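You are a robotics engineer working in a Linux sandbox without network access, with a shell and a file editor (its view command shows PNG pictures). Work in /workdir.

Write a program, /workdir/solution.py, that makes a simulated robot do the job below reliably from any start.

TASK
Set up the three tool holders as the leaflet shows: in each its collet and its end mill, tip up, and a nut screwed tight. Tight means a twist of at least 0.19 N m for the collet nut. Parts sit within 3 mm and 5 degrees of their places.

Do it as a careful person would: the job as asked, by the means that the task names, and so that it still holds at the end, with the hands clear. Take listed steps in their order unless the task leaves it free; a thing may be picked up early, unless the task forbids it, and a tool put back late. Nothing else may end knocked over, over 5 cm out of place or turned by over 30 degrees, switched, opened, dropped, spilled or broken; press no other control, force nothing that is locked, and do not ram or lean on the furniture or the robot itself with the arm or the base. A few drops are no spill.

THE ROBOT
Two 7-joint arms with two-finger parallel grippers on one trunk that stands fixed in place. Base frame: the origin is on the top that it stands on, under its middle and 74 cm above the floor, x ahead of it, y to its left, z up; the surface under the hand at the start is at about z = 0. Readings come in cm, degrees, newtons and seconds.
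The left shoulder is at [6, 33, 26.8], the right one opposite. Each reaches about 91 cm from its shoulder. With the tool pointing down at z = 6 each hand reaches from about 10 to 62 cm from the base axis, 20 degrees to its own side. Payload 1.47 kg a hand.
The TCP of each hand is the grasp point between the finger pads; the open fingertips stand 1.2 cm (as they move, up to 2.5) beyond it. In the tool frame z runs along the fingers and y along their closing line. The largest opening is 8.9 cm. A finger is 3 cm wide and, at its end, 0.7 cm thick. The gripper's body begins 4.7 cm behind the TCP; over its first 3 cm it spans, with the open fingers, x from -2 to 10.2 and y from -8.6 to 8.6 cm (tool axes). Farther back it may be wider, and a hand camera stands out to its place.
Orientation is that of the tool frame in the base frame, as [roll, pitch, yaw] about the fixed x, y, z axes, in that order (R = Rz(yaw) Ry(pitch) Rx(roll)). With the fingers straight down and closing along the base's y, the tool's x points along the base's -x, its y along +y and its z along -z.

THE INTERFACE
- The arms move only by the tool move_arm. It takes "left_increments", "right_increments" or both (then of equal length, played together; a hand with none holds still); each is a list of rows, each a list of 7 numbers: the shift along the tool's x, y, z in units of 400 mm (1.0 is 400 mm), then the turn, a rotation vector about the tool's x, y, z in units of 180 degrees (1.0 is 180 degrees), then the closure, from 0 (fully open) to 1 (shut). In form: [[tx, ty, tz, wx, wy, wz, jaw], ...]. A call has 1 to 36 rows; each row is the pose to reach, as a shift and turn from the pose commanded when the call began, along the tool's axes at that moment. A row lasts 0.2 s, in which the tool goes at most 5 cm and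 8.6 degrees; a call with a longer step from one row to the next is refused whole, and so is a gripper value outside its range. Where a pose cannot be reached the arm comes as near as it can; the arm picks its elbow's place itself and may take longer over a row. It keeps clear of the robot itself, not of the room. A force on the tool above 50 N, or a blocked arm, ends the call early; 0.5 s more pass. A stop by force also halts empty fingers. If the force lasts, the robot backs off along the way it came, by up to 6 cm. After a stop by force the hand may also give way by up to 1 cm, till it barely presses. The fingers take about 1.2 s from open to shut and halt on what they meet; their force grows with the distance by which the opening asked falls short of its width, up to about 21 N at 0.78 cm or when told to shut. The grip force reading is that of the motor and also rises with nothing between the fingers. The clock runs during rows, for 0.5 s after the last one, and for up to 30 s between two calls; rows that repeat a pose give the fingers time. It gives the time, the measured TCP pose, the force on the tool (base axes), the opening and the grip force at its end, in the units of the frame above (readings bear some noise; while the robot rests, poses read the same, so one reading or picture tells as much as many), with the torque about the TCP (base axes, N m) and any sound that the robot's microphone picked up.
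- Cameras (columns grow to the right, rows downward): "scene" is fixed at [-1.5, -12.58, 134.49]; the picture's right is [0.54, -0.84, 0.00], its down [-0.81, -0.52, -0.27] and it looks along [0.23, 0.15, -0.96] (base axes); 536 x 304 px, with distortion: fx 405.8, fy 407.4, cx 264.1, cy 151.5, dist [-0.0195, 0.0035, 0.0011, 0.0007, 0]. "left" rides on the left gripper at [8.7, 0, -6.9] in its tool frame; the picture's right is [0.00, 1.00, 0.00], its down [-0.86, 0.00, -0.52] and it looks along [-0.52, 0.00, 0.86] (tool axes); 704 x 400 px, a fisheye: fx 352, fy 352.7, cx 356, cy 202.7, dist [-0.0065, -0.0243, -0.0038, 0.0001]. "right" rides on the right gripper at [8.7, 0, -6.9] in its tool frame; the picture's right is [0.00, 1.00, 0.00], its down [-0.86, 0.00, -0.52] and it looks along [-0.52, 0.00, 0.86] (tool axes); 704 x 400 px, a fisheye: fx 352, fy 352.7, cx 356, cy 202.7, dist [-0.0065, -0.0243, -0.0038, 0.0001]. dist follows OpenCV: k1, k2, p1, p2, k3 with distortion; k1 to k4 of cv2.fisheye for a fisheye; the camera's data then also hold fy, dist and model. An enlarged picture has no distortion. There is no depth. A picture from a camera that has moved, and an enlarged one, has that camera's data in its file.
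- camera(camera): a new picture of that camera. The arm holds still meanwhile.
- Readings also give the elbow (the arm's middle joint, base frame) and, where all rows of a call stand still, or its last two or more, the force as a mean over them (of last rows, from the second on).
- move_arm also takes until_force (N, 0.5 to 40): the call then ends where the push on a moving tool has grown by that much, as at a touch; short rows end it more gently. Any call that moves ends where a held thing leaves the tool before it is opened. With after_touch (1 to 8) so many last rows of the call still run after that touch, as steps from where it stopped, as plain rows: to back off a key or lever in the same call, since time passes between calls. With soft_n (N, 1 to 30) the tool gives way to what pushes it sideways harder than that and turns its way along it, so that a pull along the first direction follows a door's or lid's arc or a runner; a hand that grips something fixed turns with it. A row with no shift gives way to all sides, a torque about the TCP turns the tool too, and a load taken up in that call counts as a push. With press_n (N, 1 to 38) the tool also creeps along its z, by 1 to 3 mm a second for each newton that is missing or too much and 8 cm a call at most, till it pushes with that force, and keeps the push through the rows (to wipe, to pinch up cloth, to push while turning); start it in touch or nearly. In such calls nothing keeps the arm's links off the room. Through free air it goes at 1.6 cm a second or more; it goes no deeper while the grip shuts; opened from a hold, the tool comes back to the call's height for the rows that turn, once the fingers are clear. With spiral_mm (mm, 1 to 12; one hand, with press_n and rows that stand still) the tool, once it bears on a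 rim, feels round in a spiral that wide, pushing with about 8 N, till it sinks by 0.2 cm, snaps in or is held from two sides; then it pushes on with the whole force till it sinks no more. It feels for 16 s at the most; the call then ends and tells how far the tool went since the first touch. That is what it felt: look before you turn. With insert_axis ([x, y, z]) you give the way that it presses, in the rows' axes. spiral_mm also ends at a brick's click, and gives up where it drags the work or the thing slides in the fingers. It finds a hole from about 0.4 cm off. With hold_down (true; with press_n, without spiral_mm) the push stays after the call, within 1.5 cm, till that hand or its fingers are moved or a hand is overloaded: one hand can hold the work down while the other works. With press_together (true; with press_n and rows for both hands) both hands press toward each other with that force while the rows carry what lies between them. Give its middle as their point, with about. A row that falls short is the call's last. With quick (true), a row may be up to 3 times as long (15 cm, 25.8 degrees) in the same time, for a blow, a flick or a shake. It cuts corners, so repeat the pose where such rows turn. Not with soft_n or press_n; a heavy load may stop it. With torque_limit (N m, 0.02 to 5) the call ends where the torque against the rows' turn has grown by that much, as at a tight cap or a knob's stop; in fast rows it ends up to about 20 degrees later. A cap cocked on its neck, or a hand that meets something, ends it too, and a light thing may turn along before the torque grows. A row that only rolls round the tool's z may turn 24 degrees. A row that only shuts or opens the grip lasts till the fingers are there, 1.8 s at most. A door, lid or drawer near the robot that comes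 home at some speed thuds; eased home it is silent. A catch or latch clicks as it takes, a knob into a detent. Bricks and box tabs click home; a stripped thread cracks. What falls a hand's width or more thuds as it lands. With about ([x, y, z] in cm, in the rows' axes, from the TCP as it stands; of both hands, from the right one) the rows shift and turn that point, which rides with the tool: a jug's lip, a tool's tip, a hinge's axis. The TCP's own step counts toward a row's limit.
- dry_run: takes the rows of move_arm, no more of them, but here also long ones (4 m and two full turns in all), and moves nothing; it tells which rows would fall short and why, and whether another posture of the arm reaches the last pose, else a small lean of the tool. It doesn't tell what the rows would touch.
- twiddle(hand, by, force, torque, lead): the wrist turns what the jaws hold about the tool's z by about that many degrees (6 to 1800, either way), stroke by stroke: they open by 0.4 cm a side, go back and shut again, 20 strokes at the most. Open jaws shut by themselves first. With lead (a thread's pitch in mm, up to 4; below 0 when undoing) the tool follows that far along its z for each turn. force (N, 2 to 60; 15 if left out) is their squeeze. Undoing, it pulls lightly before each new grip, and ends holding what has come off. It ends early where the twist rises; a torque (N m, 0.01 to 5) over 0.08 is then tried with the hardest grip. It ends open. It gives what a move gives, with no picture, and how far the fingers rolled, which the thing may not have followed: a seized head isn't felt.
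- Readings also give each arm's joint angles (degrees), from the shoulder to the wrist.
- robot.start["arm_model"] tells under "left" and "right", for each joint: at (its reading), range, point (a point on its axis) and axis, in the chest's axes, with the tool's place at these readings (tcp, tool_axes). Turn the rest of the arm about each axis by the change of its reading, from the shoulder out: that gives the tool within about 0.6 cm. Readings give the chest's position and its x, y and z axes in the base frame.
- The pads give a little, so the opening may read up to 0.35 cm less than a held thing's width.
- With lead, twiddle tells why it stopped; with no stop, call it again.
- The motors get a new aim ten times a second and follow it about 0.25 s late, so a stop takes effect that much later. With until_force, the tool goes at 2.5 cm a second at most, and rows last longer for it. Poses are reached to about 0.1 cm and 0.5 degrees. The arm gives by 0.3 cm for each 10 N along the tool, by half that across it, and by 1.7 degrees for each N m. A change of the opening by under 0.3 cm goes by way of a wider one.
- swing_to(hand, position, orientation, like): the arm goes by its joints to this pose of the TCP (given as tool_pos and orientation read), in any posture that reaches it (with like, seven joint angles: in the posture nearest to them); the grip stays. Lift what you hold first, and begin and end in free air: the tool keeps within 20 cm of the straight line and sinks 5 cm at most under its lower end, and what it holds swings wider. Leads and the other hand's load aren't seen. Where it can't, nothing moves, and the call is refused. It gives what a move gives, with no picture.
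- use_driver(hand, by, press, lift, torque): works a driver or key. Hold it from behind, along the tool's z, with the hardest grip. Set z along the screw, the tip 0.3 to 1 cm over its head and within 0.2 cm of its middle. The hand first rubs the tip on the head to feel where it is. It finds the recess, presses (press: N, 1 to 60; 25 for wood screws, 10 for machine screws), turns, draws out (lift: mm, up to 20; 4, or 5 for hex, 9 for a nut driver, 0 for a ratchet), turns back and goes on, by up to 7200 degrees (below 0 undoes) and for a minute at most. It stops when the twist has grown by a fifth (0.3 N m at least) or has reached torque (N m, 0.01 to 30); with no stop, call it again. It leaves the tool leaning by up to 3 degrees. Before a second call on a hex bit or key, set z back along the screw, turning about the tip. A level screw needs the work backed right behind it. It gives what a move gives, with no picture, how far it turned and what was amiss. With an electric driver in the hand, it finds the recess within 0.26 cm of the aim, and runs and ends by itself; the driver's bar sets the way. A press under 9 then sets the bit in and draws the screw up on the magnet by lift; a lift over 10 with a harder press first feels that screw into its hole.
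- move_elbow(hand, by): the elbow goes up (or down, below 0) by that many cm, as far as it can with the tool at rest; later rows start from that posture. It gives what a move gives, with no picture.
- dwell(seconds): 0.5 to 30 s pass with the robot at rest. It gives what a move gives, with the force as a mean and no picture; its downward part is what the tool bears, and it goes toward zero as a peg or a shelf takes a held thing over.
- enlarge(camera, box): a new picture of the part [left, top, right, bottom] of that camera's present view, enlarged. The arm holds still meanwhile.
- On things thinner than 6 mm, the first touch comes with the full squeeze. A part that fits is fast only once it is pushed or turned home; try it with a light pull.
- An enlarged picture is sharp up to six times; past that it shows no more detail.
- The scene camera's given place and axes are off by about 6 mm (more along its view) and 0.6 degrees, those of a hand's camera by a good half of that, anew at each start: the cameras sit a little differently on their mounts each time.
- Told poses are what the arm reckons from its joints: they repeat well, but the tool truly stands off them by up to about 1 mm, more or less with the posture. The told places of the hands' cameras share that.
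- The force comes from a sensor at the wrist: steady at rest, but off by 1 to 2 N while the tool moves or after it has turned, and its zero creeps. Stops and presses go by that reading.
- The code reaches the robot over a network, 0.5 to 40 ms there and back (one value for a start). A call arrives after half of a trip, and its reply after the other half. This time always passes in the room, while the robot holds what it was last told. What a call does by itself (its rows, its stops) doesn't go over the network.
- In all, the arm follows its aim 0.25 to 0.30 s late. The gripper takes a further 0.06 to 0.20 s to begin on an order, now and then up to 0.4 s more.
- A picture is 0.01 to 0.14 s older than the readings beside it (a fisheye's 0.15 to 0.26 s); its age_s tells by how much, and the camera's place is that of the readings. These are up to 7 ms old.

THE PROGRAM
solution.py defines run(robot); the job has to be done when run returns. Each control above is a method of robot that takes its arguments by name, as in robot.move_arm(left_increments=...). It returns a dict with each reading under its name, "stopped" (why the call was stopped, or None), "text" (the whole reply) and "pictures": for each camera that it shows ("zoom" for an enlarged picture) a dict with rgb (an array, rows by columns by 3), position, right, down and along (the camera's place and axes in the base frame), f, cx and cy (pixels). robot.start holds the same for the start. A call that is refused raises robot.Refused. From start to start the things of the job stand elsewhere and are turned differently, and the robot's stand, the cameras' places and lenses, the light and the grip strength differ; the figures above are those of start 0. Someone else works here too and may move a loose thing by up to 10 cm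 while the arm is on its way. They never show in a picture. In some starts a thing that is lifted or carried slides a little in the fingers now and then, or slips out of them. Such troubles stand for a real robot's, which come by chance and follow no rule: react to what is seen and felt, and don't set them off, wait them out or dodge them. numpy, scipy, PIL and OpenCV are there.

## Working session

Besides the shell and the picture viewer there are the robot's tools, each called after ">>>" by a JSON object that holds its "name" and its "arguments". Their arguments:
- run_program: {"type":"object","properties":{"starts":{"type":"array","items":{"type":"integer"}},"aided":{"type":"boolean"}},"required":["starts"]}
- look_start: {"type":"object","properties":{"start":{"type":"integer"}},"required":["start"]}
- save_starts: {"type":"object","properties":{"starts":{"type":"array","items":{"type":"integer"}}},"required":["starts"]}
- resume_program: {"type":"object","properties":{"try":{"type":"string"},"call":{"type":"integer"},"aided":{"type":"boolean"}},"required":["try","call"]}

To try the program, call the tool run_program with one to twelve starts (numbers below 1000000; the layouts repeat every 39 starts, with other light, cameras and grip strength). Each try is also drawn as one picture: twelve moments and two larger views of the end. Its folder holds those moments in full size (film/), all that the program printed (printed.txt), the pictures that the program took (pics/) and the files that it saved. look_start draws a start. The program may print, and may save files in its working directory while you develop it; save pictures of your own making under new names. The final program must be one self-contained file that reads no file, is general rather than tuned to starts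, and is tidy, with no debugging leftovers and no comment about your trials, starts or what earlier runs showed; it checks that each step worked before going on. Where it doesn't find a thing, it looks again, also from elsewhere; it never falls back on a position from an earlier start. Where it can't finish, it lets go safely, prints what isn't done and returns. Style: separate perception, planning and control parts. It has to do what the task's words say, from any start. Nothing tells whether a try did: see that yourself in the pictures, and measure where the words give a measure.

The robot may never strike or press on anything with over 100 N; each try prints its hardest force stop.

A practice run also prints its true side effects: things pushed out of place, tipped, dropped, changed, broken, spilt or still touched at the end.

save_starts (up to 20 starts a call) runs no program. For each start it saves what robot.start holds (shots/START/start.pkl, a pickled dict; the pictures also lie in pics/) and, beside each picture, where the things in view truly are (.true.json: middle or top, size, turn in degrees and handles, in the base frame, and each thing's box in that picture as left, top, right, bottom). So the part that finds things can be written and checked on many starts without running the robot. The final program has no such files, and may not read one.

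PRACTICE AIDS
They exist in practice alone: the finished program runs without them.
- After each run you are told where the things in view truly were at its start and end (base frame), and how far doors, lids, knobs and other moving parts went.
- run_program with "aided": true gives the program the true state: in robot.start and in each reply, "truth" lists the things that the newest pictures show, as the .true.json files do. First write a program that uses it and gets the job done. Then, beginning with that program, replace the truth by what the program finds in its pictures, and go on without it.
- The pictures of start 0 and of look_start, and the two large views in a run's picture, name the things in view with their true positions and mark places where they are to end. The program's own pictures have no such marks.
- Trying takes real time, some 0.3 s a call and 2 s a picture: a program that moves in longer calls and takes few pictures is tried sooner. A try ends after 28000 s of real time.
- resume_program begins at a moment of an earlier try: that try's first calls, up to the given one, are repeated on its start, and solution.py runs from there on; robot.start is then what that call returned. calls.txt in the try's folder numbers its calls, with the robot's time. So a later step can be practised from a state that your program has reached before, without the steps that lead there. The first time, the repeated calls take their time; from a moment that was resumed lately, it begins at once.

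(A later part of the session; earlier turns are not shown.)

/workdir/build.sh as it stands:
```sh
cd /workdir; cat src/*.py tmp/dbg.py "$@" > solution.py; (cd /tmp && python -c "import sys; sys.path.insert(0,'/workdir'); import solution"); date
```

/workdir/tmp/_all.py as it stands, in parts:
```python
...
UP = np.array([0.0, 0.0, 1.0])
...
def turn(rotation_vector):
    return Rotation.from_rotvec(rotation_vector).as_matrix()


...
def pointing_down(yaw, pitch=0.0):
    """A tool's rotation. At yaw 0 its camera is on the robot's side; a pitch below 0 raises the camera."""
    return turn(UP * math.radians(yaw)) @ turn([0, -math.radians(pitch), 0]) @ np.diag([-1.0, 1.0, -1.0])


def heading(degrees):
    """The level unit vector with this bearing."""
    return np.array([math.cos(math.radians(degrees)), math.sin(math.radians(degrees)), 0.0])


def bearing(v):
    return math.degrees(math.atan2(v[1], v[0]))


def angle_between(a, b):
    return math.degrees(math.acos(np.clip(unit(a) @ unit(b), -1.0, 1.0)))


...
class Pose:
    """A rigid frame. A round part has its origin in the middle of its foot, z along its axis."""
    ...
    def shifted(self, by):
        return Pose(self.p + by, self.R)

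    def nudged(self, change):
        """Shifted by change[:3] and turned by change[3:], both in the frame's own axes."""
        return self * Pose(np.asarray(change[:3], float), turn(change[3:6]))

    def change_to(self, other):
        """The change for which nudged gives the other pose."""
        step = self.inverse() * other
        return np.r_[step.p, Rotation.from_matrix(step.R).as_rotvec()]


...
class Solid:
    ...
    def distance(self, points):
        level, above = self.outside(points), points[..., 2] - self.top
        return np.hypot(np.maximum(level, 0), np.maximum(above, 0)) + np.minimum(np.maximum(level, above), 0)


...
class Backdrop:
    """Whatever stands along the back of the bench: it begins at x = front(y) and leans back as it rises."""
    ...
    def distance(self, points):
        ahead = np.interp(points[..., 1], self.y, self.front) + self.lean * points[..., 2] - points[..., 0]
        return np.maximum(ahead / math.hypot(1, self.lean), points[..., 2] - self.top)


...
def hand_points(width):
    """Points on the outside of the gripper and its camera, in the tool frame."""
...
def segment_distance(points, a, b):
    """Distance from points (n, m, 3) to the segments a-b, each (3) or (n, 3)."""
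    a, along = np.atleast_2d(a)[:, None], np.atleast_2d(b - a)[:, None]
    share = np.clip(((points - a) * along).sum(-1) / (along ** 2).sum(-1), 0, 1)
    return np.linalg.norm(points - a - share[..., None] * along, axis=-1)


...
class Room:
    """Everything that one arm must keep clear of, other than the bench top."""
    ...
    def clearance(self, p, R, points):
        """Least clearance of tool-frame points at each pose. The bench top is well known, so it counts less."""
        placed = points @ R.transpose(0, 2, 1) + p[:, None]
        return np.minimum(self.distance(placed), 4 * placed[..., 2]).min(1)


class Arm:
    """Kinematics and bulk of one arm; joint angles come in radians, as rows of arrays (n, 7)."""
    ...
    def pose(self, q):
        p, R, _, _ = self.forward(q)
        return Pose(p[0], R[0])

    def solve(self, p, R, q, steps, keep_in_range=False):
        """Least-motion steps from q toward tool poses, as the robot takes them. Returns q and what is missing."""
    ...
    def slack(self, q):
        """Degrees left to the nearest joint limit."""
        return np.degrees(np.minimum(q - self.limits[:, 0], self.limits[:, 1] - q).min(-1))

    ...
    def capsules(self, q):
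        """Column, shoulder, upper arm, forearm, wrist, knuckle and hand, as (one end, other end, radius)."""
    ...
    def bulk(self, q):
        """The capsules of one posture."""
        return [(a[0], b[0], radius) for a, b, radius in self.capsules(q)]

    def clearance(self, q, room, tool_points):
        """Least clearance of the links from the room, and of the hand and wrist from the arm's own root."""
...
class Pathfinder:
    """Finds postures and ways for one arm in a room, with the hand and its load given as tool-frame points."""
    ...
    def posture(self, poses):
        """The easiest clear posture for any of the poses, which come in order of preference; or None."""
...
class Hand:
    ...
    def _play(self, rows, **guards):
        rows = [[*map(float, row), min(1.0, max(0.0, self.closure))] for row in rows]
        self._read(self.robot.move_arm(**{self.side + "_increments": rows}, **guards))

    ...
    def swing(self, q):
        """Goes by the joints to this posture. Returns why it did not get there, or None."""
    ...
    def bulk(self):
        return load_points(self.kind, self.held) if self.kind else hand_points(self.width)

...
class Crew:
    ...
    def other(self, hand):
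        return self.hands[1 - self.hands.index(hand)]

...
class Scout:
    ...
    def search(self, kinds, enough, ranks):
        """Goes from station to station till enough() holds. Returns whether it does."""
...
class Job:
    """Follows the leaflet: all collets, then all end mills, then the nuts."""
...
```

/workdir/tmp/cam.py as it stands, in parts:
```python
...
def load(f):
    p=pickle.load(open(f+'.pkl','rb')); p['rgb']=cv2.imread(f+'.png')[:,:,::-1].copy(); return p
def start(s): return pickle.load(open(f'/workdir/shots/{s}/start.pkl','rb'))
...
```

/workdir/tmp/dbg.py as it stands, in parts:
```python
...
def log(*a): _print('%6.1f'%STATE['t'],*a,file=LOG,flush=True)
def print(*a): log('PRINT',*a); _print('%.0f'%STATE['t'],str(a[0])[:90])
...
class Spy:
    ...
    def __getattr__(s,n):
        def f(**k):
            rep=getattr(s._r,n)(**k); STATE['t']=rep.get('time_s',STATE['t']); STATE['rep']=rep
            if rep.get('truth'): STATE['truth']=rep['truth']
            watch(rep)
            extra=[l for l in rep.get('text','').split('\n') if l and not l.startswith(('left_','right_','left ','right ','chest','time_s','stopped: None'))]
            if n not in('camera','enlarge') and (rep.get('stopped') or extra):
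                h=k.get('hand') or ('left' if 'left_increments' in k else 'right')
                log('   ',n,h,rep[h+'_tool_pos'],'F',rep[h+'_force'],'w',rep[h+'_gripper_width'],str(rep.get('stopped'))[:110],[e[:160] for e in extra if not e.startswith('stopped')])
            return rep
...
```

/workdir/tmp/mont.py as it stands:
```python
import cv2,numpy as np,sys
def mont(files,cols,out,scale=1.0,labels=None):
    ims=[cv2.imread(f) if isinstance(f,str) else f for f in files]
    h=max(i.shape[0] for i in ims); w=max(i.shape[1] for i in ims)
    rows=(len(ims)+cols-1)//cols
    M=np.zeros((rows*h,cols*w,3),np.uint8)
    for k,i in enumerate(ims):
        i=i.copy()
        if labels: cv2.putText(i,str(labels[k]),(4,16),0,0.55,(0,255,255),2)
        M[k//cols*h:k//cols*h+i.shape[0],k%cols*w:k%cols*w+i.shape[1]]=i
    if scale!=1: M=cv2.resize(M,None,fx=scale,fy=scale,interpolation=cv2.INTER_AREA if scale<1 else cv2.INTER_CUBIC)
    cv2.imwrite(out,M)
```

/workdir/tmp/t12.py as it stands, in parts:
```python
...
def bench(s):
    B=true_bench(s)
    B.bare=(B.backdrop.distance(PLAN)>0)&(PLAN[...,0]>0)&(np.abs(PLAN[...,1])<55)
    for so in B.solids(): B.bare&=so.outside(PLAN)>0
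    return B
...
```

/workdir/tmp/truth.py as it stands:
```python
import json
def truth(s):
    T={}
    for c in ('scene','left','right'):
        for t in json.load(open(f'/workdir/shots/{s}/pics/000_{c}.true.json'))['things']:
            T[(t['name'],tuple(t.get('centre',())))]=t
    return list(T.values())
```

View /workdir/tmp/o.png

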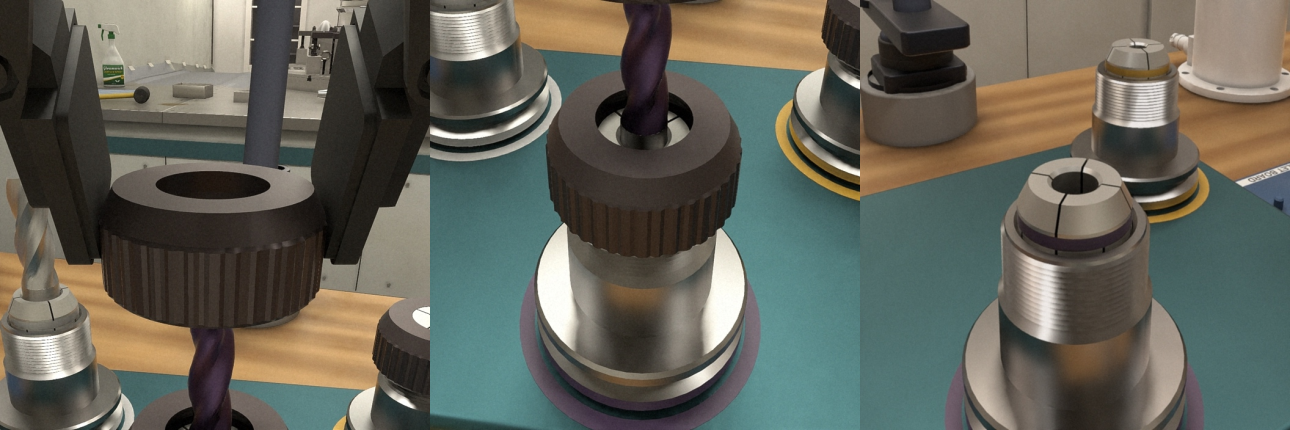

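```bash
cd /workdir && cat > tmp/exp2.py <<'E'

def rows_to(hand,target,n):
    ch=hand.pose.change_to(target)
    return [[*map(float,k/n*np.r_[ch[:3]/40,ch[3:]/math.pi]),0.3] for k in range(1,n+1)]
def exp(self):
    L,R=self.crew.hands; robot=L.robot._r
    self.bench.holders={}; 
    def dry(hand,target,n=12):
        r=robot.dry_run(**{hand.side+'_increments':rows_to(hand,target,n)})
        log('DRY',[k for k in r if k not in('text',)][:12]); log(r['text'][:900])
    log(R.swing(self.crew.waiting[R]))
    log(L.swing(np.radians([17,-49,0,159,-1,100,-2])),L.pose.p,np.degrees(L.q).round())
    dry(L,L.pose.shifted(-14*UP))
    log(L.swing(np.radians([-2,-51,-1,160,6,100,14])),L.pose.p,np.degrees(L.q).round())
    log(L.swing(self.crew.waiting[L]),L.pose.p,np.degrees(L.q).round())
    q=np.radians([79,10,-1,107,-10,51,-14]); log(R.swing(q),R.pose.p,np.degrees(R.q).round())
    dry(R,R.arm.pose(q),30)
    q=np.radians([48,39,42,70,-15,81,93]); log(R.swing(q),R.pose.p,np.degrees(R.q).round())
    dry(R,R.pose.shifted(-14*UP))
Job.run=exp
Job.left_to_do=lambda s:['probe only']
Job.withdraw=lambda s:None
E
sh build.sh tmp/exp2.py
```

```text
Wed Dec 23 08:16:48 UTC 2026
```

>>> {"name": "run_program", "arguments": {"starts": [18], "aided": true}}

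```text
start 18: the program ran to its end; ended at 16 s after 9 calls; force stops 0; side effects: none; picture: runs/018_start18/film.png
truly, at the start (base frame, cm): setting block middle [28.1, 2.7, 6.7], turned 93.0 degrees; small collet middle [15.9, 30.4, 2.1], turned 104.0 degrees; small end mill middle [21.9, -16.5, 4.6], turned -90.0 degrees; medium collet middle [12.5, 8.9, 2.1], turned -117.0 degrees; medium end mill middle [28.9, -19.5, 5.0], turned -90.0 degrees; large collet middle [43.3, 6.4, 2.1], turned -130.0 degrees; large end mill middle [35.9, -22.5, 5.4], turned -90.0 degrees; collet nut middle [18.8, 41.4, 1.6], turned -61.0 degrees; collet nut middle [36.9, 42.3, 1.1], turned -56.0 degrees; collet nut middle [15.6, 23.4, 1.6], turned -87.0 degrees; blue t-shirt middle [56.9, -34.3, 4.4], its own corners (two of the hem, then the upper outer ends) [[56.8, -22.0, 0.2], [57.6, -36.2, 0.1], [47.3, -24.2, 0.1], [62.6, -27.2, 0.1]], the middle of its top edge [53.5, -48.0, 0.5], 13% lying open; leaflet middle [58.1, 12.9, 13.3], turned -90.0 degrees; collet board middle [28.5, 31.0, 0.9], turned -90.0 degrees; end mill board middle [28.5, -19.5, 1.7], turned -90.0 degrees
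truly, at the end (base frame, cm): setting block middle [28.1, 2.7, 6.7], turned 93.0 degrees; small collet middle [15.9, 30.4, 2.1], turned 104.0 degrees; small end mill middle [21.9, -16.5, 4.6], turned -90.0 degrees; medium collet middle [12.5, 8.9, 2.1], turned -117.0 degrees; medium end mill middle [28.9, -19.5, 5.0], turned -90.0 degrees; large collet middle [43.3, 6.4, 2.1], turned -130.0 degrees; large end mill middle [35.9, -22.5, 5.4], turned -90.0 degrees; collet nut middle [18.8, 41.4, 1.6], turned -61.0 degrees; collet nut middle [36.9, 42.3, 1.1], turned -56.0 degrees; collet nut middle [15.6, 23.4, 1.6], turned -87.0 degrees; collet board middle [28.5, 31.0, 0.9], turned -90.0 degrees; grey t-shirt middle [56.4, 45.2, 5.4], its own corners (two of the hem, then the upper outer ends) [[53.5, 36.4, 0.2], [55.3, 41.2, 0.1], [62.6, 34.9, 1.7], [60.7, 37.9, 0.5]], the middle of its top edge [56.9, 48.1, 9.8], 10% lying open; leaflet middle [58.1, 12.9, 13.3], turned -90.0 degrees
16 Not done: probe only
```

```bash
cd /workdir && cat runs/018_start18/log.txt | cut -c1-700
```

```text
   3.4 None
   6.9 None [16.11 30.43 20.41] [ 16. -49.   0. 159.  -1. 100.  -2.]
   6.9 DRY ['stopped', 'every row is in reach', 'truth', 'pictures']
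   6.9 every row is in reach
   8.0 None [16.3  30.71 20.42] [ -2. -51.  -1. 160.   6. 100.  14.]
  11.4 None [29.98 43.3  29.71] [ -33.  -39.    1.  139.    9.   86. -123.]
  11.4 it found no way there; nothing moved [ 30.05 -43.36  29.7 ] [ -32.  -39.    1.  139.    9.   86. -123.]
  11.4 DRY ['stopped', 'right hand would fall short', 'truth', 'pictures']
  11.4 right hand would fall short: row 29, 30 (row 29: the arm would meet the robot's body; short by 1.1 cm and 0.0 degrees; no clear posture reaches the last pose from here; it does with the tool turned by [9.0, 12.0, 4.0] degrees about the base axes)
  16.4 None [18.61 27.49 23.63] [ 48.  40.  42.  69. -16.  82.  93.]
  16.4 DRY ['stopped', 'right hand would fall short', 'truth', 'pictures']
  16.4 right hand would fall short: row 3, 4, 5, 6, 7, 8, 9, 10, 11, 12 (row 3: the arm would meet the other arm; short by 0.9 cm and 0.0 degrees; another posture of the arm reaches the last pose)
  16.4 PRINT Not done: probe only
  16.4 end
```

```bash
cd /workdir && cat > tmp/exp3.py <<'E'

import re
def exp(self):
    L,R=self.crew.hands; robot=L.robot._r; data=[]
    def dry(hand,poses,tag):
        rows=[[*map(float,np.r_[c[:3]/40,c[3:]/math.pi]),0.3] for c in (hand.pose.change_to(p) for p in poses)]
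        try: t=robot.dry_run(**{hand.side+'_increments':rows})['text']
        except robot.Refused as e: t='REFUSED '+str(e)
        data.append(dict(side=hand.side,q=hand.q,other=self.crew.other(hand).q,poses=[(p.p,p.R) for p in poses],text=t,tag=tag))
    def line(a,b,n):
        c=a.change_to(b); return [a.nudged(c*k/n) for k in range(1,n+1)]
    for h in(R,L): h.swing(self.crew.waiting[h])
    rng=np.random.default_rng(1)
    for spin in(0,180,90,-90):
        q=Pathfinder(L.arm,Room([],Backdrop(),[]),L.bulk()).posture([Pose(np.array([34,33,26.]),pointing_down(180+spin+by)) for by in(0,10,-10)])
        log(L.swing(q),np.degrees(L.q).round())
        for k in range(36):
            az=rng.uniform(-60,50); tilt=rng.choice([0,10,20,30,45,60]); z=rng.choice([2.5,4,6,12]); d=heading(az+rng.uniform(-35,35))
            base=np.array([6,33,z]); Rr=turn(np.cross(UP,d)*math.radians(tilt))@pointing_down(bearing(d)+180+spin)
            a,b=Pose(base+24*heading(az),Rr),Pose(base+6*heading(az),Rr)
            dry(L,line(L.pose,a,6)+line(a,b,30),'own')
    L.swing(self.crew.waiting[L])
    for yaw in(-90,0,90,180):
        q=Pathfinder(R.arm,Room([],Backdrop(),[]),R.bulk()).posture([Pose(np.array([32,-8,27.]),pointing_down(yaw+by)) for by in(0,10,-10)])
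        log(R.swing(q),np.degrees(R.q).round())
        for k in range(24):
            y=rng.uniform(-12,32); z=rng.choice([3,8,16,24]); Rr=pointing_down(yaw+rng.uniform(-30,30))
            a,b=Pose(np.array([34,y,z]),Rr),Pose(np.array([4,y,z]),Rr)
            dry(R,line(R.pose,a,6)+line(a,b,30),'cross')
    pickle.dump(data,open('dry.pkl','wb'))
Job.run=exp
Job.left_to_do=lambda s:['probe only']
Job.withdraw=lambda s:None
E
sh build.sh tmp/exp3.py
```

```text
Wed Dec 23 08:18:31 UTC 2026
```

>>> {"name": "run_program", "arguments": {"starts": [0]}}

```text
start 0: the program ran to its end; ended at 43 s after 251 calls; force stops 0; side effects: none; picture: runs/019_start0/film.png
truly, at the start (base frame, cm): setting block middle [32.1, 5.6, 6.7], turned 18.0 degrees; small collet middle [48.0, 22.3, 2.1], turned 167.0 degrees; small end mill middle [26.9, -16.5, 4.6], turned -90.0 degrees; medium collet middle [34.4, 42.8, 2.1], turned -142.0 degrees; medium end mill middle [33.9, -19.5, 5.0], turned -90.0 degrees; large collet middle [18.7, 38.4, 2.1], turned -27.0 degrees; large end mill middle [40.9, -22.5, 5.4], turned -90.0 degrees; collet nut middle [46.0, 41.8, 1.1], turned -174.0 degrees; collet nut middle [19.4, 26.5, 1.1], turned 114.0 degrees; collet nut middle [41.8, 29.6, 2.0], turned -177.0 degrees; end mill board middle [33.5, -19.5, 1.7], turned -90.0 degrees; leaflet middle [65.0, 11.8, 13.3], turned -87.0 degrees; collet board middle [33.5, 30.5, 0.9], turned -90.0 degrees; blue t-shirt middle [61.9, -34.3, 4.4], its own corners (two of the hem, then the upper outer ends) [[61.8, -22.0, 0.2], [62.6, -36.2, 0.1], [52.3, -24.1, 0.1], [67.6, -27.1, 0.1]], the middle of its top edge [58.5, -47.9, 0.5], 13% lying open; window housing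 middle [54.5, -10.5, 73.6], turned -90.0 degrees
truly, at the end (base frame, cm): setting block middle [32.1, 5.6, 6.7], turned 18.0 degrees; small collet middle [48.0, 22.3, 2.1], turned 167.0 degrees; small end mill middle [26.9, -16.5, 4.6], turned -90.0 degrees; medium collet middle [34.4, 42.8, 2.1], turned -142.0 degrees; medium end mill middle [33.9, -19.5, 5.0], turned -90.0 degrees; large collet middle [18.7, 38.4, 2.1], turned -27.0 degrees; large end mill middle [40.9, -22.5, 5.4], turned -90.0 degrees; collet nut middle [46.0, 41.8, 1.1], turned -174.0 degrees; collet nut middle [19.4, 26.5, 1.1], turned 114.0 degrees; collet nut middle [41.8, 29.6, 2.0], turned -177.0 degrees; end mill board middle [33.5, -19.5, 1.7], turned -90.0 degrees; collet board middle [33.5, 30.5, 0.9], turned -90.0 degrees; grey t-shirt middle [61.4, 45.2, 5.4], its own corners (two of the hem, then the upper outer ends) [[58.5, 36.4, 0.2], [60.3, 41.2, 0.1], [67.5, 34.9, 1.7], [65.7, 38.0, 0.5]], the middle of its top edge [61.9, 48.2, 9.8], 10% lying open; leaflet middle [65.0, 11.8, 13.3], turned -87.0 degrees
42 Not done: probe only
```

```bash
cd /workdir && cat > tmp/t15.py <<'E'
exec(open('/workdir/tmp/lib.py').read())
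import re,collections
D=pickle.load(open('runs/019_start0/dry.pkl','rb')); st=start(0); A={k:Arm(st,k) for k in('left','right')}
for d in D:
    m=re.search(r'\(row (\d+): ([^;]*);',d['text']); d['row']=int(m[1]) if m else None; d['why']=m[2] if m else d['text'][:40]
    a=A[d['side']]; q=d['q'][None]; qs=[]
    for p,R in d['poses']: q,miss=a.solve(p[None],R[None],q,12); qs.append(q[0])
    d['qs']=np.array(qs)
if __name__=='__main__':
    print(collections.Counter((d['tag'],d['why']) for d in D))
    for d in D:
        if d['tag']=='own' and d['row'] and d['row']>6 and np.random.rand()<.3:
            a=A['left']; k=d['row']-1; q=d['qs'][k]; p,R=d['poses'][k]
            print(d['why'][:32].ljust(32),'r%.1f z%.0f tilt%.0f'%(np.hypot(p[0]-6,p[1]-33),p[2],angle_between(R[:,2],-UP)),np.degrees(q).round(),'clr %.1f slack %.0f'%(a.clearance(q[None],Room([],Backdrop(),[]),hand_points(6.2))[0],a.slack(q)))
E
python tmp/t15.py; tail -3 runs/019_start0/log.txt
```

```text
Counter({('own', "the arm would meet the robot's body"): 126, ('cross', 'the arm would meet the other arm'): 38, ('cross', 'every row is in reach'): 30, ('cross', "the arm would meet the robot's body"): 24, ('own', 'joint 2, 4 at its end (1 is at the shoulder)'): 14, ('own', 'joint 4 at its end (1 is at the shoulder)'): 4, ('cross', 'the arm is stretched'): 4})
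joint 2, 4 at its end (1 is at t r12.0 z4 tilt10 [-36. -57. -17. 189. -18.  58.   5.] clr -2.1 slack -8
joint 2, 4 at its end (1 is at t r12.0 z4 tilt10 [-27. -57. -12. 189. -11.  57.   8.] clr -2.0 slack -8
the arm would meet the robot's b r8.4 z3 tilt60 [  5.  15.   9. 156.  -4.  70.   2.] clr 0.9 slack 25
the arm would meet the robot's b r10.2 z4 tilt30 [ 16. -25.  16. 176.  13.  59.  -1.] clr 2.0 slack 5
the arm would meet the robot's b r10.8 z3 tilt45 [  4.  -0.   7. 165.  11.  61.   4.] clr 1.5 slack 16
joint 4 at its end (1 is at the  r12.6 z2 tilt10 [  1. -45.   2. 189.   4.  46.   5.] clr -1.8 slack -8
the arm would meet the robot's b r7.8 z6 tilt45 [ 27. -16.  34. 168.   7.  71.  -8.] clr 0.6 slack 13
the arm would meet the robot's b r10.2 z2 tilt20 [ 21. -38.  16. 185.  20.  53.   3.] clr -0.5 slack -4
the arm would meet the robot's b r8.4 z12 tilt20 [ -8. -68.  -4. 179.  -6.  89.  -4.] clr -0.1 slack 2
the arm would meet the robot's b r7.8 z4 tilt45 [-19.  -9. -25. 169.  -2.  64.   4.] clr 0.3 slack 12
the arm would meet the robot's b r8.4 z12 tilt20 [-27. -69. -11. 179.  -6.  89.  14.] clr 0.0 slack 2
the arm would meet the robot's b r17.4 z2 tilt0 [ -21.  -47.  -58.  184.  -62.   45. -164.] clr -2.4 slack -3
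the arm would meet the robot's b r9.0 z3 tilt45 [  44.   -3.  -57.  166.   -6.   61. -178.] clr 1.3 slack -3
the arm would meet the robot's b r13.8 z6 tilt20 [  37.  -37.  -29.  175.  -20.   61. -167.] clr 1.2 slack 6
the arm would meet the robot's b r8.4 z12 tilt60 [  45.   27. -103.  156.   19.   95. -198.] clr -0.5 slack -23
the arm would meet the robot's b r10.8 z6 tilt45 [  75.   22. -111.  163.   26.   76. -192.] clr 1.7 slack -17
the arm would meet the robot's b r12.0 z2 tilt30 [  47.  -18.  -34.  173.  -22.   54. -177.] clr 1.5 slack -2
the arm would meet the robot's b r14.4 z12 tilt10 [  29.  -65.  -25.  176.  -23.   78. -172.] clr -0.1 slack 3
the arm would meet the robot's b r10.8 z6 tilt45 [  57.  -10.  -20.  165.  -14.   70. -183.] clr 1.5 slack -8
the arm would meet the robot's b r10.2 z4 tilt60 [  43.   19.  -48.  153.    6.   74. -195.] clr 1.7 slack -20
the arm would meet the robot's b r13.8 z4 tilt20 [ -18.  -41.  -55.  177.  -33.   58. -140.] clr 1.5 slack 4
the arm would meet the robot's b r15.0 z12 tilt10 [  15.  -63.  -28.  175.  -22.   76. -153.] clr 0.4 slack 6
the arm would meet the robot's b r13.8 z4 tilt20 [  36.  -32.  -32.  176.  -21.   54. -166.] clr 1.3 slack 5
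the arm would meet the robot's b r13.2 z3 tilt20 [  58.  -26.  -18.  179.  -10.   47. -171.] clr 0.6 slack 2
the arm would meet the robot's b r13.8 z12 tilt20 [  51.  -49.  -18.  171.  -15.   77. -179.] clr 0.6 slack -4
the arm would meet the robot's b r12.6 z3 tilt30 [-10. -15.  -7. 173.   9.  51. 100.] clr 2.9 slack 8
the arm would meet the robot's b r11.4 z12 tilt20 [-12. -58.  -8. 176. -13.  82.  78.] clr 1.4 slack 5
the arm would meet the robot's b r12.6 z4 tilt30 [ 34. -22.  30. 173.   4.  56.  71.] clr 2.8 slack 8
the arm would meet the robot's b r17.4 z2 tilt0 [ 18. -38.   0. 188.   0.  30.  61.] clr -1.5 slack -7
the arm would meet the robot's b r12.0 z3 tilt45 [ -7.   2.  -9. 162. -10.  61.  86.] clr 2.3 slack 19
the arm would meet the robot's b r11.4 z12 tilt45 [-19. -20. -21. 159.  -8.  85.  93.] clr 1.8 slack 22
the arm would meet the robot's b r10.8 z4 tilt60 [ 23.  17.  40. 152. -18.  77.  97.] clr 1.5 slack 29
the arm would meet the robot's b r12.6 z6 tilt30 [  4. -26.   2. 172.  -9.  62.  78.] clr 2.9 slack 9
the arm would meet the robot's b r13.2 z6 tilt20 [ 18. -37.  13. 177.  10.  60.  85.] clr 1.9 slack 4
the arm would meet the robot's b r13.2 z6 tilt20 [-32. -38. -19. 177. -11.  60. 103.] clr 1.9 slack 4
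the arm would meet the robot's b r10.8 z12 tilt45 [ 34. -27.  34. 163.   0.  84.  69.] clr 1.3 slack 18
the arm would meet the robot's b r12.6 z6 tilt45 [  9.  -5.   9. 160.   8.  70. -86.] clr 2.9 slack 21
the arm would meet the robot's b r12.0 z3 tilt45 [-13.   3. -23. 160.   4.  62. -90.] clr 2.4 slack 21
the arm would meet the robot's b r10.8 z2 tilt60 [ 16.  18.  21. 151.  -6.  73. -84.] clr 1.9 slack 30
the arm would meet the robot's b r12.0 z12 tilt20 [  31.  -54.   14.  174.    6.   79. -107.] clr 1.1 slack 7
the arm would meet the robot's b r13.2 z4 tilt20 [  31.  -31.   18.  178.   10.   52. -102.] clr 2.0 slack 3
the arm would meet the robot's b r11.4 z4 tilt60 [ -5.  15. -11. 150.   6.  76. -91.] clr 2.2 slack 31
the arm would meet the robot's b r11.4 z12 tilt30 [-39. -45. -25. 170.  -5.  80. -63.] clr 1.7 slack 11
the arm would meet the robot's b r12.6 z4 tilt30 [ 24. -19.  20. 171.   5.  57. -98.] clr 2.6 slack 10
the arm would meet the robot's b r11.4 z4 tilt60 [  6.  13.   4. 152. -10.  75. -92.] clr 2.1 slack 29
the arm would meet the robot's b r10.8 z4 tilt60 [-13.  15. -25. 152.   1.  75. -97.] clr 1.6 slack 29
joint 4 at its end (1 is at the  r16.8 z4 tilt0 [  38.  -49.   13.  189.   15.   41. -103.] clr -1.9 slack -8
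  42.1 None [ 44. -22.   0. 132.   0.  71.  44.]
  42.1 PRINT Not done: probe only
  42.1 end
```

```bash
cd /workdir && cat > tmp/t16.py <<'E'
__name__='x'; exec(open('/workdir/tmp/t15.py').read())
T={'tip':[[0,3.1,1.5],[0,-3.1,1.5]],'body':[[0,0,-6],[0,0,-10]],'side':[[0,6,-6],[0,-6,-6]],'cam':[[9,0,-8]],'conn':[[-4.5,0,-9]],'flange':[[0,0,-15]],'kn1':[[0,0,-20]],'kn2':[[0,0,-24.7]]}
def feats(d):
    a=A[d['side']]; p=np.array([x[0] for x in d['poses']]); R=np.array([x[1] for x in d['poses']]); F=[]
    for k,v in T.items():
        pts=np.array(v,float)@R.transpose(0,2,1)+p[:,None]; F.append(segment_distance(pts,a.shoulder*[1,1,0],a.shoulder).min(1))
    F.append(180-np.degrees(d['qs'][:,3])); F.append(a.clearance(d['qs'],Room([],Backdrop(),[]),hand_points(6.2)))
    return np.array(F).T
O=[d for d in D if d['tag']=='own' and d['row'] and d['row']>7]
ok=np.concatenate([feats(d)[5:d['row']-1] for d in O]); r=ok.min(0)
print(dict(zip([*T,'q4','clr'],r.round(1))))
res=np.array([feats(d)[d['row']-1]-r for d in O if 'body' in d['why']])
print(collections.Counter(np.array([*T])[res[:,:-2].argmin(1)])); print(np.sort(res[:,:-2].min(1)).round(1))
print([ (round(180-r[-2]-x[-2])) for x in res if x[:-2].min()>.6])
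print([(d['row'],np.degrees(d['qs'][d['row']-1]).round()[[1,3,5]],round(feats(d)[d['row']-1,-1],1)) for d in D if d['tag']=='own' and d['row'] and d['row']<=7][:10])
print('cross')
for d in D:
    if d['tag']=='cross' and d['row'] and d['row']>6 and 'meet' in d['why'] and np.random.rand()<.6:
        a=A['right']; k=d['row']-1; q=d['qs'][k]; p,R=d['poses'][k]; oth=A['left'].bulk(d['other']); h=hand_points(6.2)
        rm=Room([],Backdrop((-80,80),(200,200)),oth); rm.capsules=oth
        mast=Room([],Backdrop((-80,80),(200,200)),[])
        c=a.capsules(q[None]); lk=lambda rm:min(rm.distance(u[:,None]+(v-u)[:,None]*np.linspace(0,1,9)[:,None]).min()-rad for u,v,rad in c[2:6])
        print(d['why'][-9:],p.round(0),'yaw%.0f'%(bearing(-R[:,0])),np.degrees(q).round()[:4],'other hand %.1f link %.1f  mast hand %.1f link %.1f'%(rm.clearance(p[None],R[None],h+[0,0,0])[0] if 0 else rm.distance((h@R.T+p)[None]).min(),lk(rm),mast.distance((h@R.T+p)[None]).min(),lk(mast)))
E
python tmp/t16.py
```

```text
{'tip': np.float64(6.8), 'body': np.float64(11.0), 'side': np.float64(8.8), 'cam': np.float64(7.7), 'conn': np.float64(7.9), 'flange': np.float64(13.2), 'kn1': np.float64(14.2), 'kn2': np.float64(16.4), 'q4': np.float64(-9.1), 'clr': np.float64(-3.8)}
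Counter({np.str_('tip'): 50, np.str_('side'): 35, np.str_('cam'): 23, np.str_('body'): 11, np.str_('kn2'): 4, np.str_('conn'): 2, np.str_('flange'): 1})
[-0.6 -0.6 -0.6 -0.6 -0.6 -0.6 -0.6 -0.3 -0.3 -0.3 -0.3 -0.3 -0.2 -0.2 -0.2 -0.1 -0.1 -0.1  0.   0.   0.2  0.2  0.2  0.2  0.2  0.3  0.3  0.3  0.3  0.4  0.4  0.4  0.4  0.4  0.4  0.4  0.4  0.5  0.5
  0.6  0.6  0.6  0.6  0.6  0.6  0.6  0.6  0.6  0.7  0.7  0.7  0.8  0.8  0.8  0.8  0.9  0.9  0.9  0.9  0.9  0.9  0.9  0.9  0.9  0.9  0.9  0.9  1.   1.   1.   1.   1.   1.   1.   1.   1.   1.1  1.1
  1.1  1.1  1.1  1.2  1.2  1.2  1.3  1.3  1.4  1.4  1.5  1.5  1.5  1.5  1.6  1.6  1.6  1.6  1.6  1.6  1.7  1.7  1.7  1.8  1.8  1.8  1.8  1.9  1.9  1.9  2.   2.   2.   2.   2.   2.1  2.1  2.1  2.1
  2.1  2.2  2.3  2.3  2.4  2.6  2.6  2.8  2.9]
[176, 183, 165, 184, 182, 165, 165, 185, 155, 164, 182, 167, 177, 155, 184, 154, 166, 182, 187, 166, 163, 177, 173, 163, 175, 166, 175, 165, 167, 153, 176, 177, 178, 171, 184, 151, 173, 162, 152, 180, 188, 173, 172, 160, 188, 178, 162, 159, 180, 152, 172, 153, 171, 179, 177, 177, 172, 178, 177, 187, 163, 179, 181, 160, 150, 160, 151, 185, 178, 163, 172, 178, 150, 152, 167, 170, 171, 152, 152, 178, 151, 150, 162, 164, 178, 160]
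[]
cross
ot's body [10. -3.  3.] yaw-96 [ 63.  -6.  21. 164.] other hand 48.0 link 14.6  mast hand -1.7 link 2.7
other arm [18. 13. 16.] yaw-77 [ 60.   6.  16. 122.] other hand 2.0 link 10.1  mast hand 11.7 link 10.1
other arm [21. 29. 16.] yaw-110 [67. 37. 13. 78.] other hand 0.9 link 3.0  mast hand 35.0 link 12.2
other arm [17. 20.  3.] yaw-96 [ 68.  30.  11. 112.] other hand 5.3 link 2.1  mast hand 48.0 link 9.9
ot's body [10.  1.  3.] yaw-104 [ 64.   1.  20. 156.] other hand 20.3 link 13.6  mast hand -1.5 link 2.1
other arm [23. 23. 16.] yaw-104 [62. 27. 14. 93.] other hand 2.8 link 8.9  mast hand 35.0 link 8.9
other arm [20. 27.  8.] yaw-95 [68. 38. 12. 89.] other hand 1.7 link 1.5  mast hand 43.0 link 12.9
ot's body [ 8. -0.  8.] yaw-103 [ 63. -12.  25. 157.] other hand 43.0 link 16.0  mast hand -2.9 link 3.8
other arm [18. 22.  3.] yaw-119 [ 68.  34.  10. 105.] other hand 3.1 link 1.1  mast hand 48.0 link 11.3
ot's body [8. 4. 8.] yaw-67 [ 66.  -4.  21. 149.] other hand 14.6 link 14.8  mast hand -2.2 link 2.5
ot's body [ 9. -5.  8.] yaw-25 [ 64. -22.  23. 165.] other hand 43.0 link 16.9  mast hand -1.2 link 6.5
ot's body [5. 4. 8.] yaw-10 [ 68.  -3.  24. 148.] other hand 16.9 link 15.0  mast hand -2.9 link 0.3
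other arm [23. 20. 16.] yaw-1 [ 62.  21.  12. 102.] other hand 2.1 link 8.2  mast hand 35.0 link 8.2
ot's body [10.  2.  8.] yaw6 [ 65.  -6.  19. 151.] other hand 43.0 link 14.4  mast hand -0.9 link 4.2
other arm [19. 30.  3.] yaw28 [71. 47. 10. 83.] other hand 2.4 link -2.4  mast hand 48.0 link 14.2
other arm [19. 29.  3.] yaw24 [71. 46. 10. 84.] other hand 2.1 link -2.1  mast hand 48.0 link 14.4
other arm [19. 28.  3.] yaw15 [70. 44. 10. 88.] other hand 1.6 link -1.2  mast hand 48.0 link 14.8
ot's body [ 7. -4.  8.] yaw78 [ 63. -22.  29. 164.] other hand 43.0 link 17.8  mast hand -1.3 link 4.5
ot's body [ 8. -3.  8.] yaw64 [ 59. -18.  29. 161.] other hand 43.0 link 17.2  mast hand -2.9 link 4.6
ot's body [ 8. -9.  3.] yaw64 [ 65. -18.  28. 174.] other hand 48.0 link 17.1  mast hand 1.1 link 4.9
ot's body [ 5. -2. 16.] yaw104 [ 63. -29.  28. 153.] other hand 35.0 link 18.1  mast hand -0.3 link 3.7
other arm [ 5. 12. 24.] yaw82 [ 61.  -5.  29. 120.] other hand 5.8 link 6.4  mast hand 5.6 link 4.1
other arm [20. 26.  3.] yaw-154 [68. 41. 11. 94.] other hand 4.4 link 1.0  mast hand 48.0 link 13.8
other arm [14. 14. 24.] yaw-180 [ 62.   1.  19. 114.] other hand 2.8 link 9.7  mast hand 15.5 link 9.7
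other arm [20. 26.  3.] yaw176 [68. 40. 10. 94.] other hand 4.4 link 1.1  mast hand 48.0 link 13.6
ot's body [ 5. -5.  3.] yaw162 [ 68. -10.  27. 167.] other hand 48.0 link 16.0  mast hand -1.6 link 2.1
ot's body [5. 1. 8.] yaw-160 [ 69. -11.  24. 155.] other hand 43.0 link 15.9  mast hand -1.6 link 1.8
other arm [12. 11. 24.] yaw-175 [ 62.  -5.  20. 120.] other hand 4.0 link 10.7  mast hand 12.2 link 9.6
other arm [19. 24.  8.] yaw163 [67. 32. 12. 99.] other hand 2.8 link 1.3  mast hand 43.0 link 10.5
ot's body [6. 4. 8.] yaw157 [ 65.  -3.  25. 148.] other hand 16.3 link 14.9  mast hand -2.9 link 1.0
other arm [13. 11. 24.] yaw-157 [ 62.  -5.  18. 120.] other hand 4.6 link 10.4  mast hand 13.0 link 10.4
ot's body [ 6. -1.  3.] yaw176 [ 68.  -2.  23. 160.] other hand 48.0 link 14.8  mast hand -1.6 link 1.1
other arm [19. 24.  3.] yaw164 [ 68.  36.  10. 101.] other hand 4.7 link 1.5  mast hand 48.0 link 12.1
other arm [17. 16. 16.] yaw-161 [ 63.  10.  15. 116.] other hand 3.1 link 5.7  mast hand 13.6 link 10.0
ot's body [7. 1. 3.] yaw172 [ 68.   1.  21. 156.] other hand 48.0 link 14.2  mast hand -2.3 link 1.2
```

```bash
cd /workdir && cat > tmp/t17.py <<'E'
__name__='x'; exec(open('/workdir/tmp/t15.py').read())
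from scipy.optimize import minimize
O=[d for d in D if d['tag']=='own' and d['row'] and d['row']>7 and 'body' in d['why']]
def PR(sel): 
    P=[d['poses'][k] for d in O for k in sel(d)]; return np.array([x[0] for x in P]),np.array([x[1] for x in P])
good=PR(lambda d:[d['row']-2]); bad=PR(lambda d:[d['row']-1]); sh=A['left'].shoulder
def model(x,p,R):
    C=np.array([[0,x[0],x[1]],[0,-x[0],x[1]],[0,x[3],x[4]],[0,-x[3],x[4]],[x[6],0,x[7]],[x[9],0,x[10]],[0,0,x[12]],[0,0,x[14]]]); r=x[[2,2,5,5,8,11,13,15]]
    pts=C@R.transpose(0,2,1)+p[:,None]
    d=np.hypot(pts[...,0]-sh[0],pts[...,1]-sh[1]); d=np.hypot(d,np.maximum(pts[...,2]-sh[2],0))
    return d-r-x[16]*np.clip((x[17]-pts[...,2])/x[18],0,1)
x0=np.array([3.1,1,7, 5,-6,10, 9,-8,8, -4,-9,8, -13,12, -24.7,14, 1,8,4.])
f=lambda x:np.r_[model(x,*good).min(1)-.3,model(x,*bad).min(1)+.3,.03*(x-x0)]
x=least_squares(f,x0,loss='soft_l1',f_scale=.3).x; print(x.round(1))
b=model(x,*bad); print(np.percentile(b.min(1),[0,5,25,50,75,95,100]).round(2),np.bincount(b.argmin(1)))
for d,v in zip(O,b):
    if v.min()>.35 or v.min()<-1: p,R=d['poses'][d['row']-1]; print(round(v.min(),1),v.argmin(),p.round(),round(angle_between(R[:,2],-UP)),np.degrees(d['qs'][d['row']-1]).round())
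E
python tmp/t17.py
```

```text
[  4.4  -0.3   8.8   8.1  -6.5   7.6   7.5  -9.4  10.3  -4.   -9.    8.  -13.   12.  -27.1  17.9   0.9  12.    2.6]
[-1.35 -0.92 -0.49 -0.3  -0.07  0.28  0.41] [42 49  5  2 21  3  0  4]
-1.0 0 [13. 29. 12.] 45 [ 25. -30.  23. 166.   3.  87. -14.]
-1.3 4 [20. 32. 12.] 10 [  29.  -65.  -25.  176.  -23.   78. -172.]
0.4 1 [16. 37.  6.] 45 [  39.  -13.  -52.  163.  -17.   72. -176.]
-1.2 1 [12. 28.  4.] 60 [  62.   11.   -9.  157.   -4.   73. -183.]
-1.1 4 [14. 34.  6.] 45 [  34.  -19.  -49.  168.  -13.   72. -167.]
0.4 1 [18. 30.  6.] 45 [ 11.  -6.  15. 160.  -7.  70.  84.]
0.4 1 [15. 38. 12.] 60 [-21.  -4. -28. 153.   7.  90.  97.]
-1.3 1 [13. 23.  4.] 30 [ 28. -21.  28. 172.  13.  58.  82.]
```

```bash
cd /workdir && cat >> tmp/t17.py <<'E'
a=A['left']
for name,q,zs in(('18',[17,-49,0,159,-1,100,-2],(4.8,)),('22a',[-66,-47,-4,154,16,106,18],(3.5,)),('22b',[9,-47,-1,152,4,108,9],(3.5,)),('22c',[29,-45,1,151,-4,108,2],(3.5,)),('38ok',[35,-45,0,150,-2,105,-5],(3.1,))):
    q=np.radians(q)[None]; P=a.pose(q); out=[]
    for z in np.linspace(P.p[2],zs[0],6):
        p=np.r_[P.p[:2],z][None]; q,_=a.solve(p,P.R[None],q,10); m=model(x,p,P.R[None])[0]
        out.append('z%.0f %.1f(%d) q4=%.0f c%.1f'%(z,m.min(),m.argmin(),np.degrees(q[0,3]),a.clearance(q,Room([],Backdrop(),[]),hand_points(6.2))[0]))
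    print(name,P.p,' | '.join(out))
print(np.degrees(a.limits).round())
E
python tmp/t17.py | tail -13; grep -B5 -m1 "PRINT.*out of reach" runs/017_start18/log.txt | cut -c1-150;  sed -n '/^ 733.3/,$p' runs/017_start22/log.txt | grep -v "recognise" | cut -c1-235 | head -24
```

```text
-1.3 1 [13. 23.  4.] 30 [ 28. -21.  28. 172.  13.  58.  82.]
18 [16.08 30.41 20.38] z20 2.4(0) q4=159 c3.0 | z17 2.4(0) q4=163 c2.6 | z14 2.4(0) q4=167 c3.0 | z11 2.2(0) q4=171 c3.0 | z8 1.5(0) q4=173 c3.0 | z5 1.5(0) q4=175 c3.0
22a [16.5  40.07 24.48] z24 0.8(1) q4=154 c2.4 | z20 0.8(1) q4=160 c2.9 | z16 0.8(1) q4=165 c2.9 | z12 0.6(1) q4=169 c2.9 | z8 -0.1(1) q4=172 c2.9 | z4 -0.1(1) q4=173 c2.9
22b [15.8  29.74 24.48] z24 1.3(1) q4=152 c1.5 | z20 1.3(1) q4=158 c2.0 | z16 1.3(1) q4=164 c2.0 | z12 1.3(1) q4=168 c2.0 | z8 0.4(1) q4=172 c2.0 | z4 0.4(1) q4=173 c2.0
22c [16.08 29.37 24.61] z25 2.3(0) q4=151 c2.4 | z20 2.3(0) q4=157 c2.9 | z16 2.3(0) q4=163 c2.9 | z12 2.3(0) q4=167 c2.9 | z8 1.4(0) q4=170 c2.9 | z4 1.4(0) q4=172 c2.9
38ok [16.61 26.69 24.69] z25 3.9(0) q4=150 c3.8 | z20 3.9(0) q4=156 c4.6 | z16 3.9(0) q4=162 c4.5 | z12 3.9(0) q4=167 c4.6 | z7 3.0(0) q4=170 c4.6 | z3 3.0(0) q4=172 c4.6
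[[-175.  175.]
 [-116.  118.]
 [-175.  175.]
 [  -3.  181.]
 [-175.  175.]
 [ -95.  178.]
 [-175.  175.]]
 112.8    recognise v039 3.4s nut [ 17.7  -18.61   3.18] t83.7 m0.36 | true small end mill d=[-4.2  -2.11 -1.42] t0 so0.33 spot[ 18.5  -17.25   2.  ]
 119.4 fit small collet small
 119.4    plan v040 2.8s left small collet [15.96 30.44  2.09] t0.1 m0.73 | true small collet d=[ 0.06  0.04 -0.01] t0  gt30 fr2.2 o4.6 c1.8+1.6+0.9 q
 131.8    locate_loose v041 0.2s small collet [15.94 30.44  2.06] t0.0 m0.67 | true small collet d=[ 0.04  0.04 -0.04] t0
 133.8    locate_loose v043 0.2s small collet [15.95 30.44  2.06] t0.0 m0.69 | true small collet d=[ 0.05  0.04 -0.04] t0
 134.7 PRINT small collet: the hand does not get down to it: the pose is out of reach
 733.3    holder v117 [38.44  5.18  7.39] moved [-0.    0.01 -0.02] m0.85
 733.3    locate_fitted v117 0.0s nut [0.   0.   4.78] t0.4 m0.76 | true collet nut d=[ 0.04 -0.13  0.  ] t0
 733.3 fit nut large
 733.3    plan v117 1.9s left nut [16.06 29.63  1.79] t12.8 m0.85 | true collet nut d=[ 0.16 -0.17  0.19] t12  gt45 fr0.4 o6.6 c3.1+1.5+1.1 q[  9. -47.  -1. 152.   4. 108.   9.] q[38. 15. -1. 99. 35. 96. 47.]
 746.2    locate_loose v118 0.1s nut [16.06 29.78  1.62] t12.3 m0.79 | true collet nut d=[ 0.16 -0.02  0.02] t12
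 747.5 PRINT nut: the hand does not get down to it: the pose is out of reach
 747.5 recover left w6.56
 751.1    plan v120 7.6s left nut [16.06 29.78  1.62] t12.3 m0.79 | true collet nut d=[ 0.16 -0.02  0.02] t12  gt45 fr0.4 o6.6 c3.2+2.3+1.1 q[ 29. -45.   1. 151.  -4. 108.   2.] q[38. 15. -1. 99. 35. 96. 47.]
 768.1    locate_loose v121 0.1s nut [16.08 29.71  1.6 ] t12.5 m0.79 | true collet nut d=[ 0.18 -0.09  0.  ] t12
 769.9    locate_loose v123 0.1s nut [16.09 29.72  1.63] t12.4 m0.80 | true collet nut d=[ 0.19 -0.08  0.03] t12
 776.1 PRINT nut: it does not come up: the pose is out of reach
 776.1 recover left w4.96
 776.9 set_down left w4.96
 779.7    locate_held v124 0.1s [ 1.87 -0.02  2.61] ax[-0.7   0.   -0.72] m0.91 change [ 0.01 -0.02  0.04] | true collet nut d=[ 0.07 -0.11 -0.01] t12
 783.1    locate_held v125 0.1s [ 1.86 -0.01  2.61] ax[-0.69  0.   -0.72] m0.92 change [-0.02  0.    0.01] | true collet nut d=[ 0.08 -0.14  0.02] t13
 784.9 let_go foot [16.22 29.74  7.35] F[ 0.1  0.1 -1.5]
 786.2 TRUTH collet nut now [15.6 20.4  1.1] t 180 before [array([27.6, 11.7, 13.4]), array([38.4,  5.3, 13.9]), array([38.4,  5.3, 13.4])]
 789.9    plan v126 1.7s left nut [15.99 29.73  8.45] t12.1 m0.42 | true collet nut d=[0.39 9.33 7.35] t180  gt45 fr0.4 o6.6 c3.2+1.3+1.1 q[ 18. -45.  -0. 151.   0. 108.   6.] q[38. 15. -1. 99. 35. 96. 47.]
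 798.0    locate_loose v127 0.1s nut [16.17 30.34  8.49] t8.7 m0.13 | true collet nut d=[0.57 9.94 7.39] t180
 798.0 PRINT nut: the nut is not where it was
 798.0 recover left w6.65
 801.1    plan v128 8.0s right nut [37.53 -6.78  9.85] t87.7 m0.57 | true large collet d=[ 6.43 -1.88 -2.55] t0  gt-30 fr0.4 o6.6 c4.0+2.8+1.0 q[ 15. -13.  -4. 145.  65.  67.  53.] q[  34.   -9.   -2.  124.   26.   81. -126.]
 821.5    locate_loose v129 0.1s nut [38.28 -8.04 10.17] t89.3 m0.18 | true large collet d=[ 7.18 -3.14 -2.23] t0
 821.5 PRINT nut: the nut is not where it was
```

```bash
cd /workdir && grep -n " 13[1-5]\.[0-9] s" runs/017_start18/calls.txt; python - <<'E'
f='tmp/dbg.py'; s=open(f).read()
s=s.replace("if l and not l.startswith(('left_','right_','left ','right ','chest','time_s','stopped: None'))]","if l and ('reach' in l or not l.startswith(('left_','right_','left ','right ','chest','time_s','stopped: None')))]").replace("e[:160]","e[:260]")
open(f,'w').write(s)
E
cat > tmp/exp4.py <<'E'

def run(robot):
    robot.start['arm_model']=robot.start.get('arm_model')
    def mv(dz,n=1,jaw=.48):
        r=robot.move_arm(left_increments=[[*map(float,R.T@(UP*dz*k/n/40)),0,0,0,jaw] for k in range(1,n+1)])
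        log(dz,r['left_tool_pos'],r['left_joint angles'],r['stopped'],[l for l in r['text'].split('\n') if 'reach' in l or 'short' in l])
    r=robot.dwell(seconds=.5); R=Rotation.from_euler('xyz',r['left_orientation'],True).as_matrix(); log(r['left_tool_pos'],r['left_joint angles'])
    for dz in(-1.5,-1,-1,-1,1,1,1,1,3): mv(dz)
E
sh build.sh tmp/exp4.py
```

```text
93:93 131.8 s move_arm
94:94 131.8 s enlarge
95:95 132.1 s camera
96:96 133.8 s move_arm
97:97 133.8 s enlarge
98:98 134.7 s move_arm
99:99 135.5 s move_arm
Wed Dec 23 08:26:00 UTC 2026
```

>>> {"name": "resume_program", "arguments": {"try": "runs/017_start18", "call": 97, "aided": true}}

```text
start 18: the program ran to its end; ended at 142 s after 10 calls; force stops 0; side effects: none; picture: runs/020_start18/film.png
truly, at the start (base frame, cm): setting block middle [28.1, 2.7, 6.7], turned 93.0 degrees; small collet middle [15.9, 30.4, 2.1], turned 104.0 degrees; small end mill middle [21.9, -16.5, 4.6], turned -90.0 degrees; medium collet middle [12.5, 8.9, 2.1], turned -117.0 degrees; medium end mill middle [28.9, -19.5, 5.0], turned -90.0 degrees; large collet middle [43.3, 6.4, 2.1], turned -130.0 degrees; large end mill middle [35.9, -22.5, 5.4], turned -90.0 degrees; collet nut middle [18.8, 41.4, 1.6], turned -61.0 degrees; collet nut middle [36.9, 42.3, 1.1], turned -56.0 degrees; collet nut middle [15.6, 23.4, 1.6], turned -87.0 degrees; blue t-shirt middle [56.9, -34.3, 4.4], its own corners (two of the hem, then the upper outer ends) [[56.8, -22.0, 0.2], [57.6, -36.2, 0.1], [47.3, -24.2, 0.1], [62.6, -27.2, 0.1]], the middle of its top edge [53.5, -48.0, 0.5], 13% lying open; leaflet middle [58.1, 12.9, 13.3], turned -90.0 degrees; collet board middle [28.5, 31.0, 0.9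], turned -90.0 degrees; end mill board middle [28.5, -19.5, 1.7], turned -90.0 degrees
truly, at the end (base frame, cm): setting block middle [28.1, 2.7, 6.7], turned 93.0 degrees; small collet middle [15.9, 30.4, 2.1], turned 104.0 degrees; small end mill middle [21.9, -16.5, 4.6], turned -90.0 degrees; medium collet middle [12.5, 8.9, 2.1], turned -117.0 degrees; medium end mill middle [28.9, -19.5, 5.0], turned -90.0 degrees; large collet middle [43.3, 6.4, 2.1], turned -130.0 degrees; large end mill middle [35.9, -22.5, 5.4], turned -90.0 degrees; collet nut middle [18.8, 41.4, 1.6], turned -61.0 degrees; collet nut middle [36.9, 42.3, 1.1], turned -56.0 degrees; collet nut middle [15.6, 23.4, 1.6], turned -87.0 degrees; collet board middle [28.5, 31.0, 0.9], turned -90.0 degrees; end mill board middle [28.5, -19.5, 1.7], turned -90.0 degrees; blue t-shirt middle [56.9, -34.3, 4.4], its own corners (two of the hem, then the upper outer ends) [[56.8, -22.0, 0.2], [57.6, -36.2, 0.1], [47.3, -24.2, 0.1], [62.6, -27.2, 0.1]], the middle of its top edge [53.5, -48.0, 0.5], 13% lying open; grey t-shirt middle [56.4, 45.2, 5.4], its own corners (two of the hem, then the upper outer ends) [[53.5, 36.4, 0.2], [55.3, 41.2, 0.1], [62.6, 34.9, 1.7], [60.7, 37.9, 0.5]], the middle of its top edge [56.9, 48.1, 9.8], 10% lying open
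```

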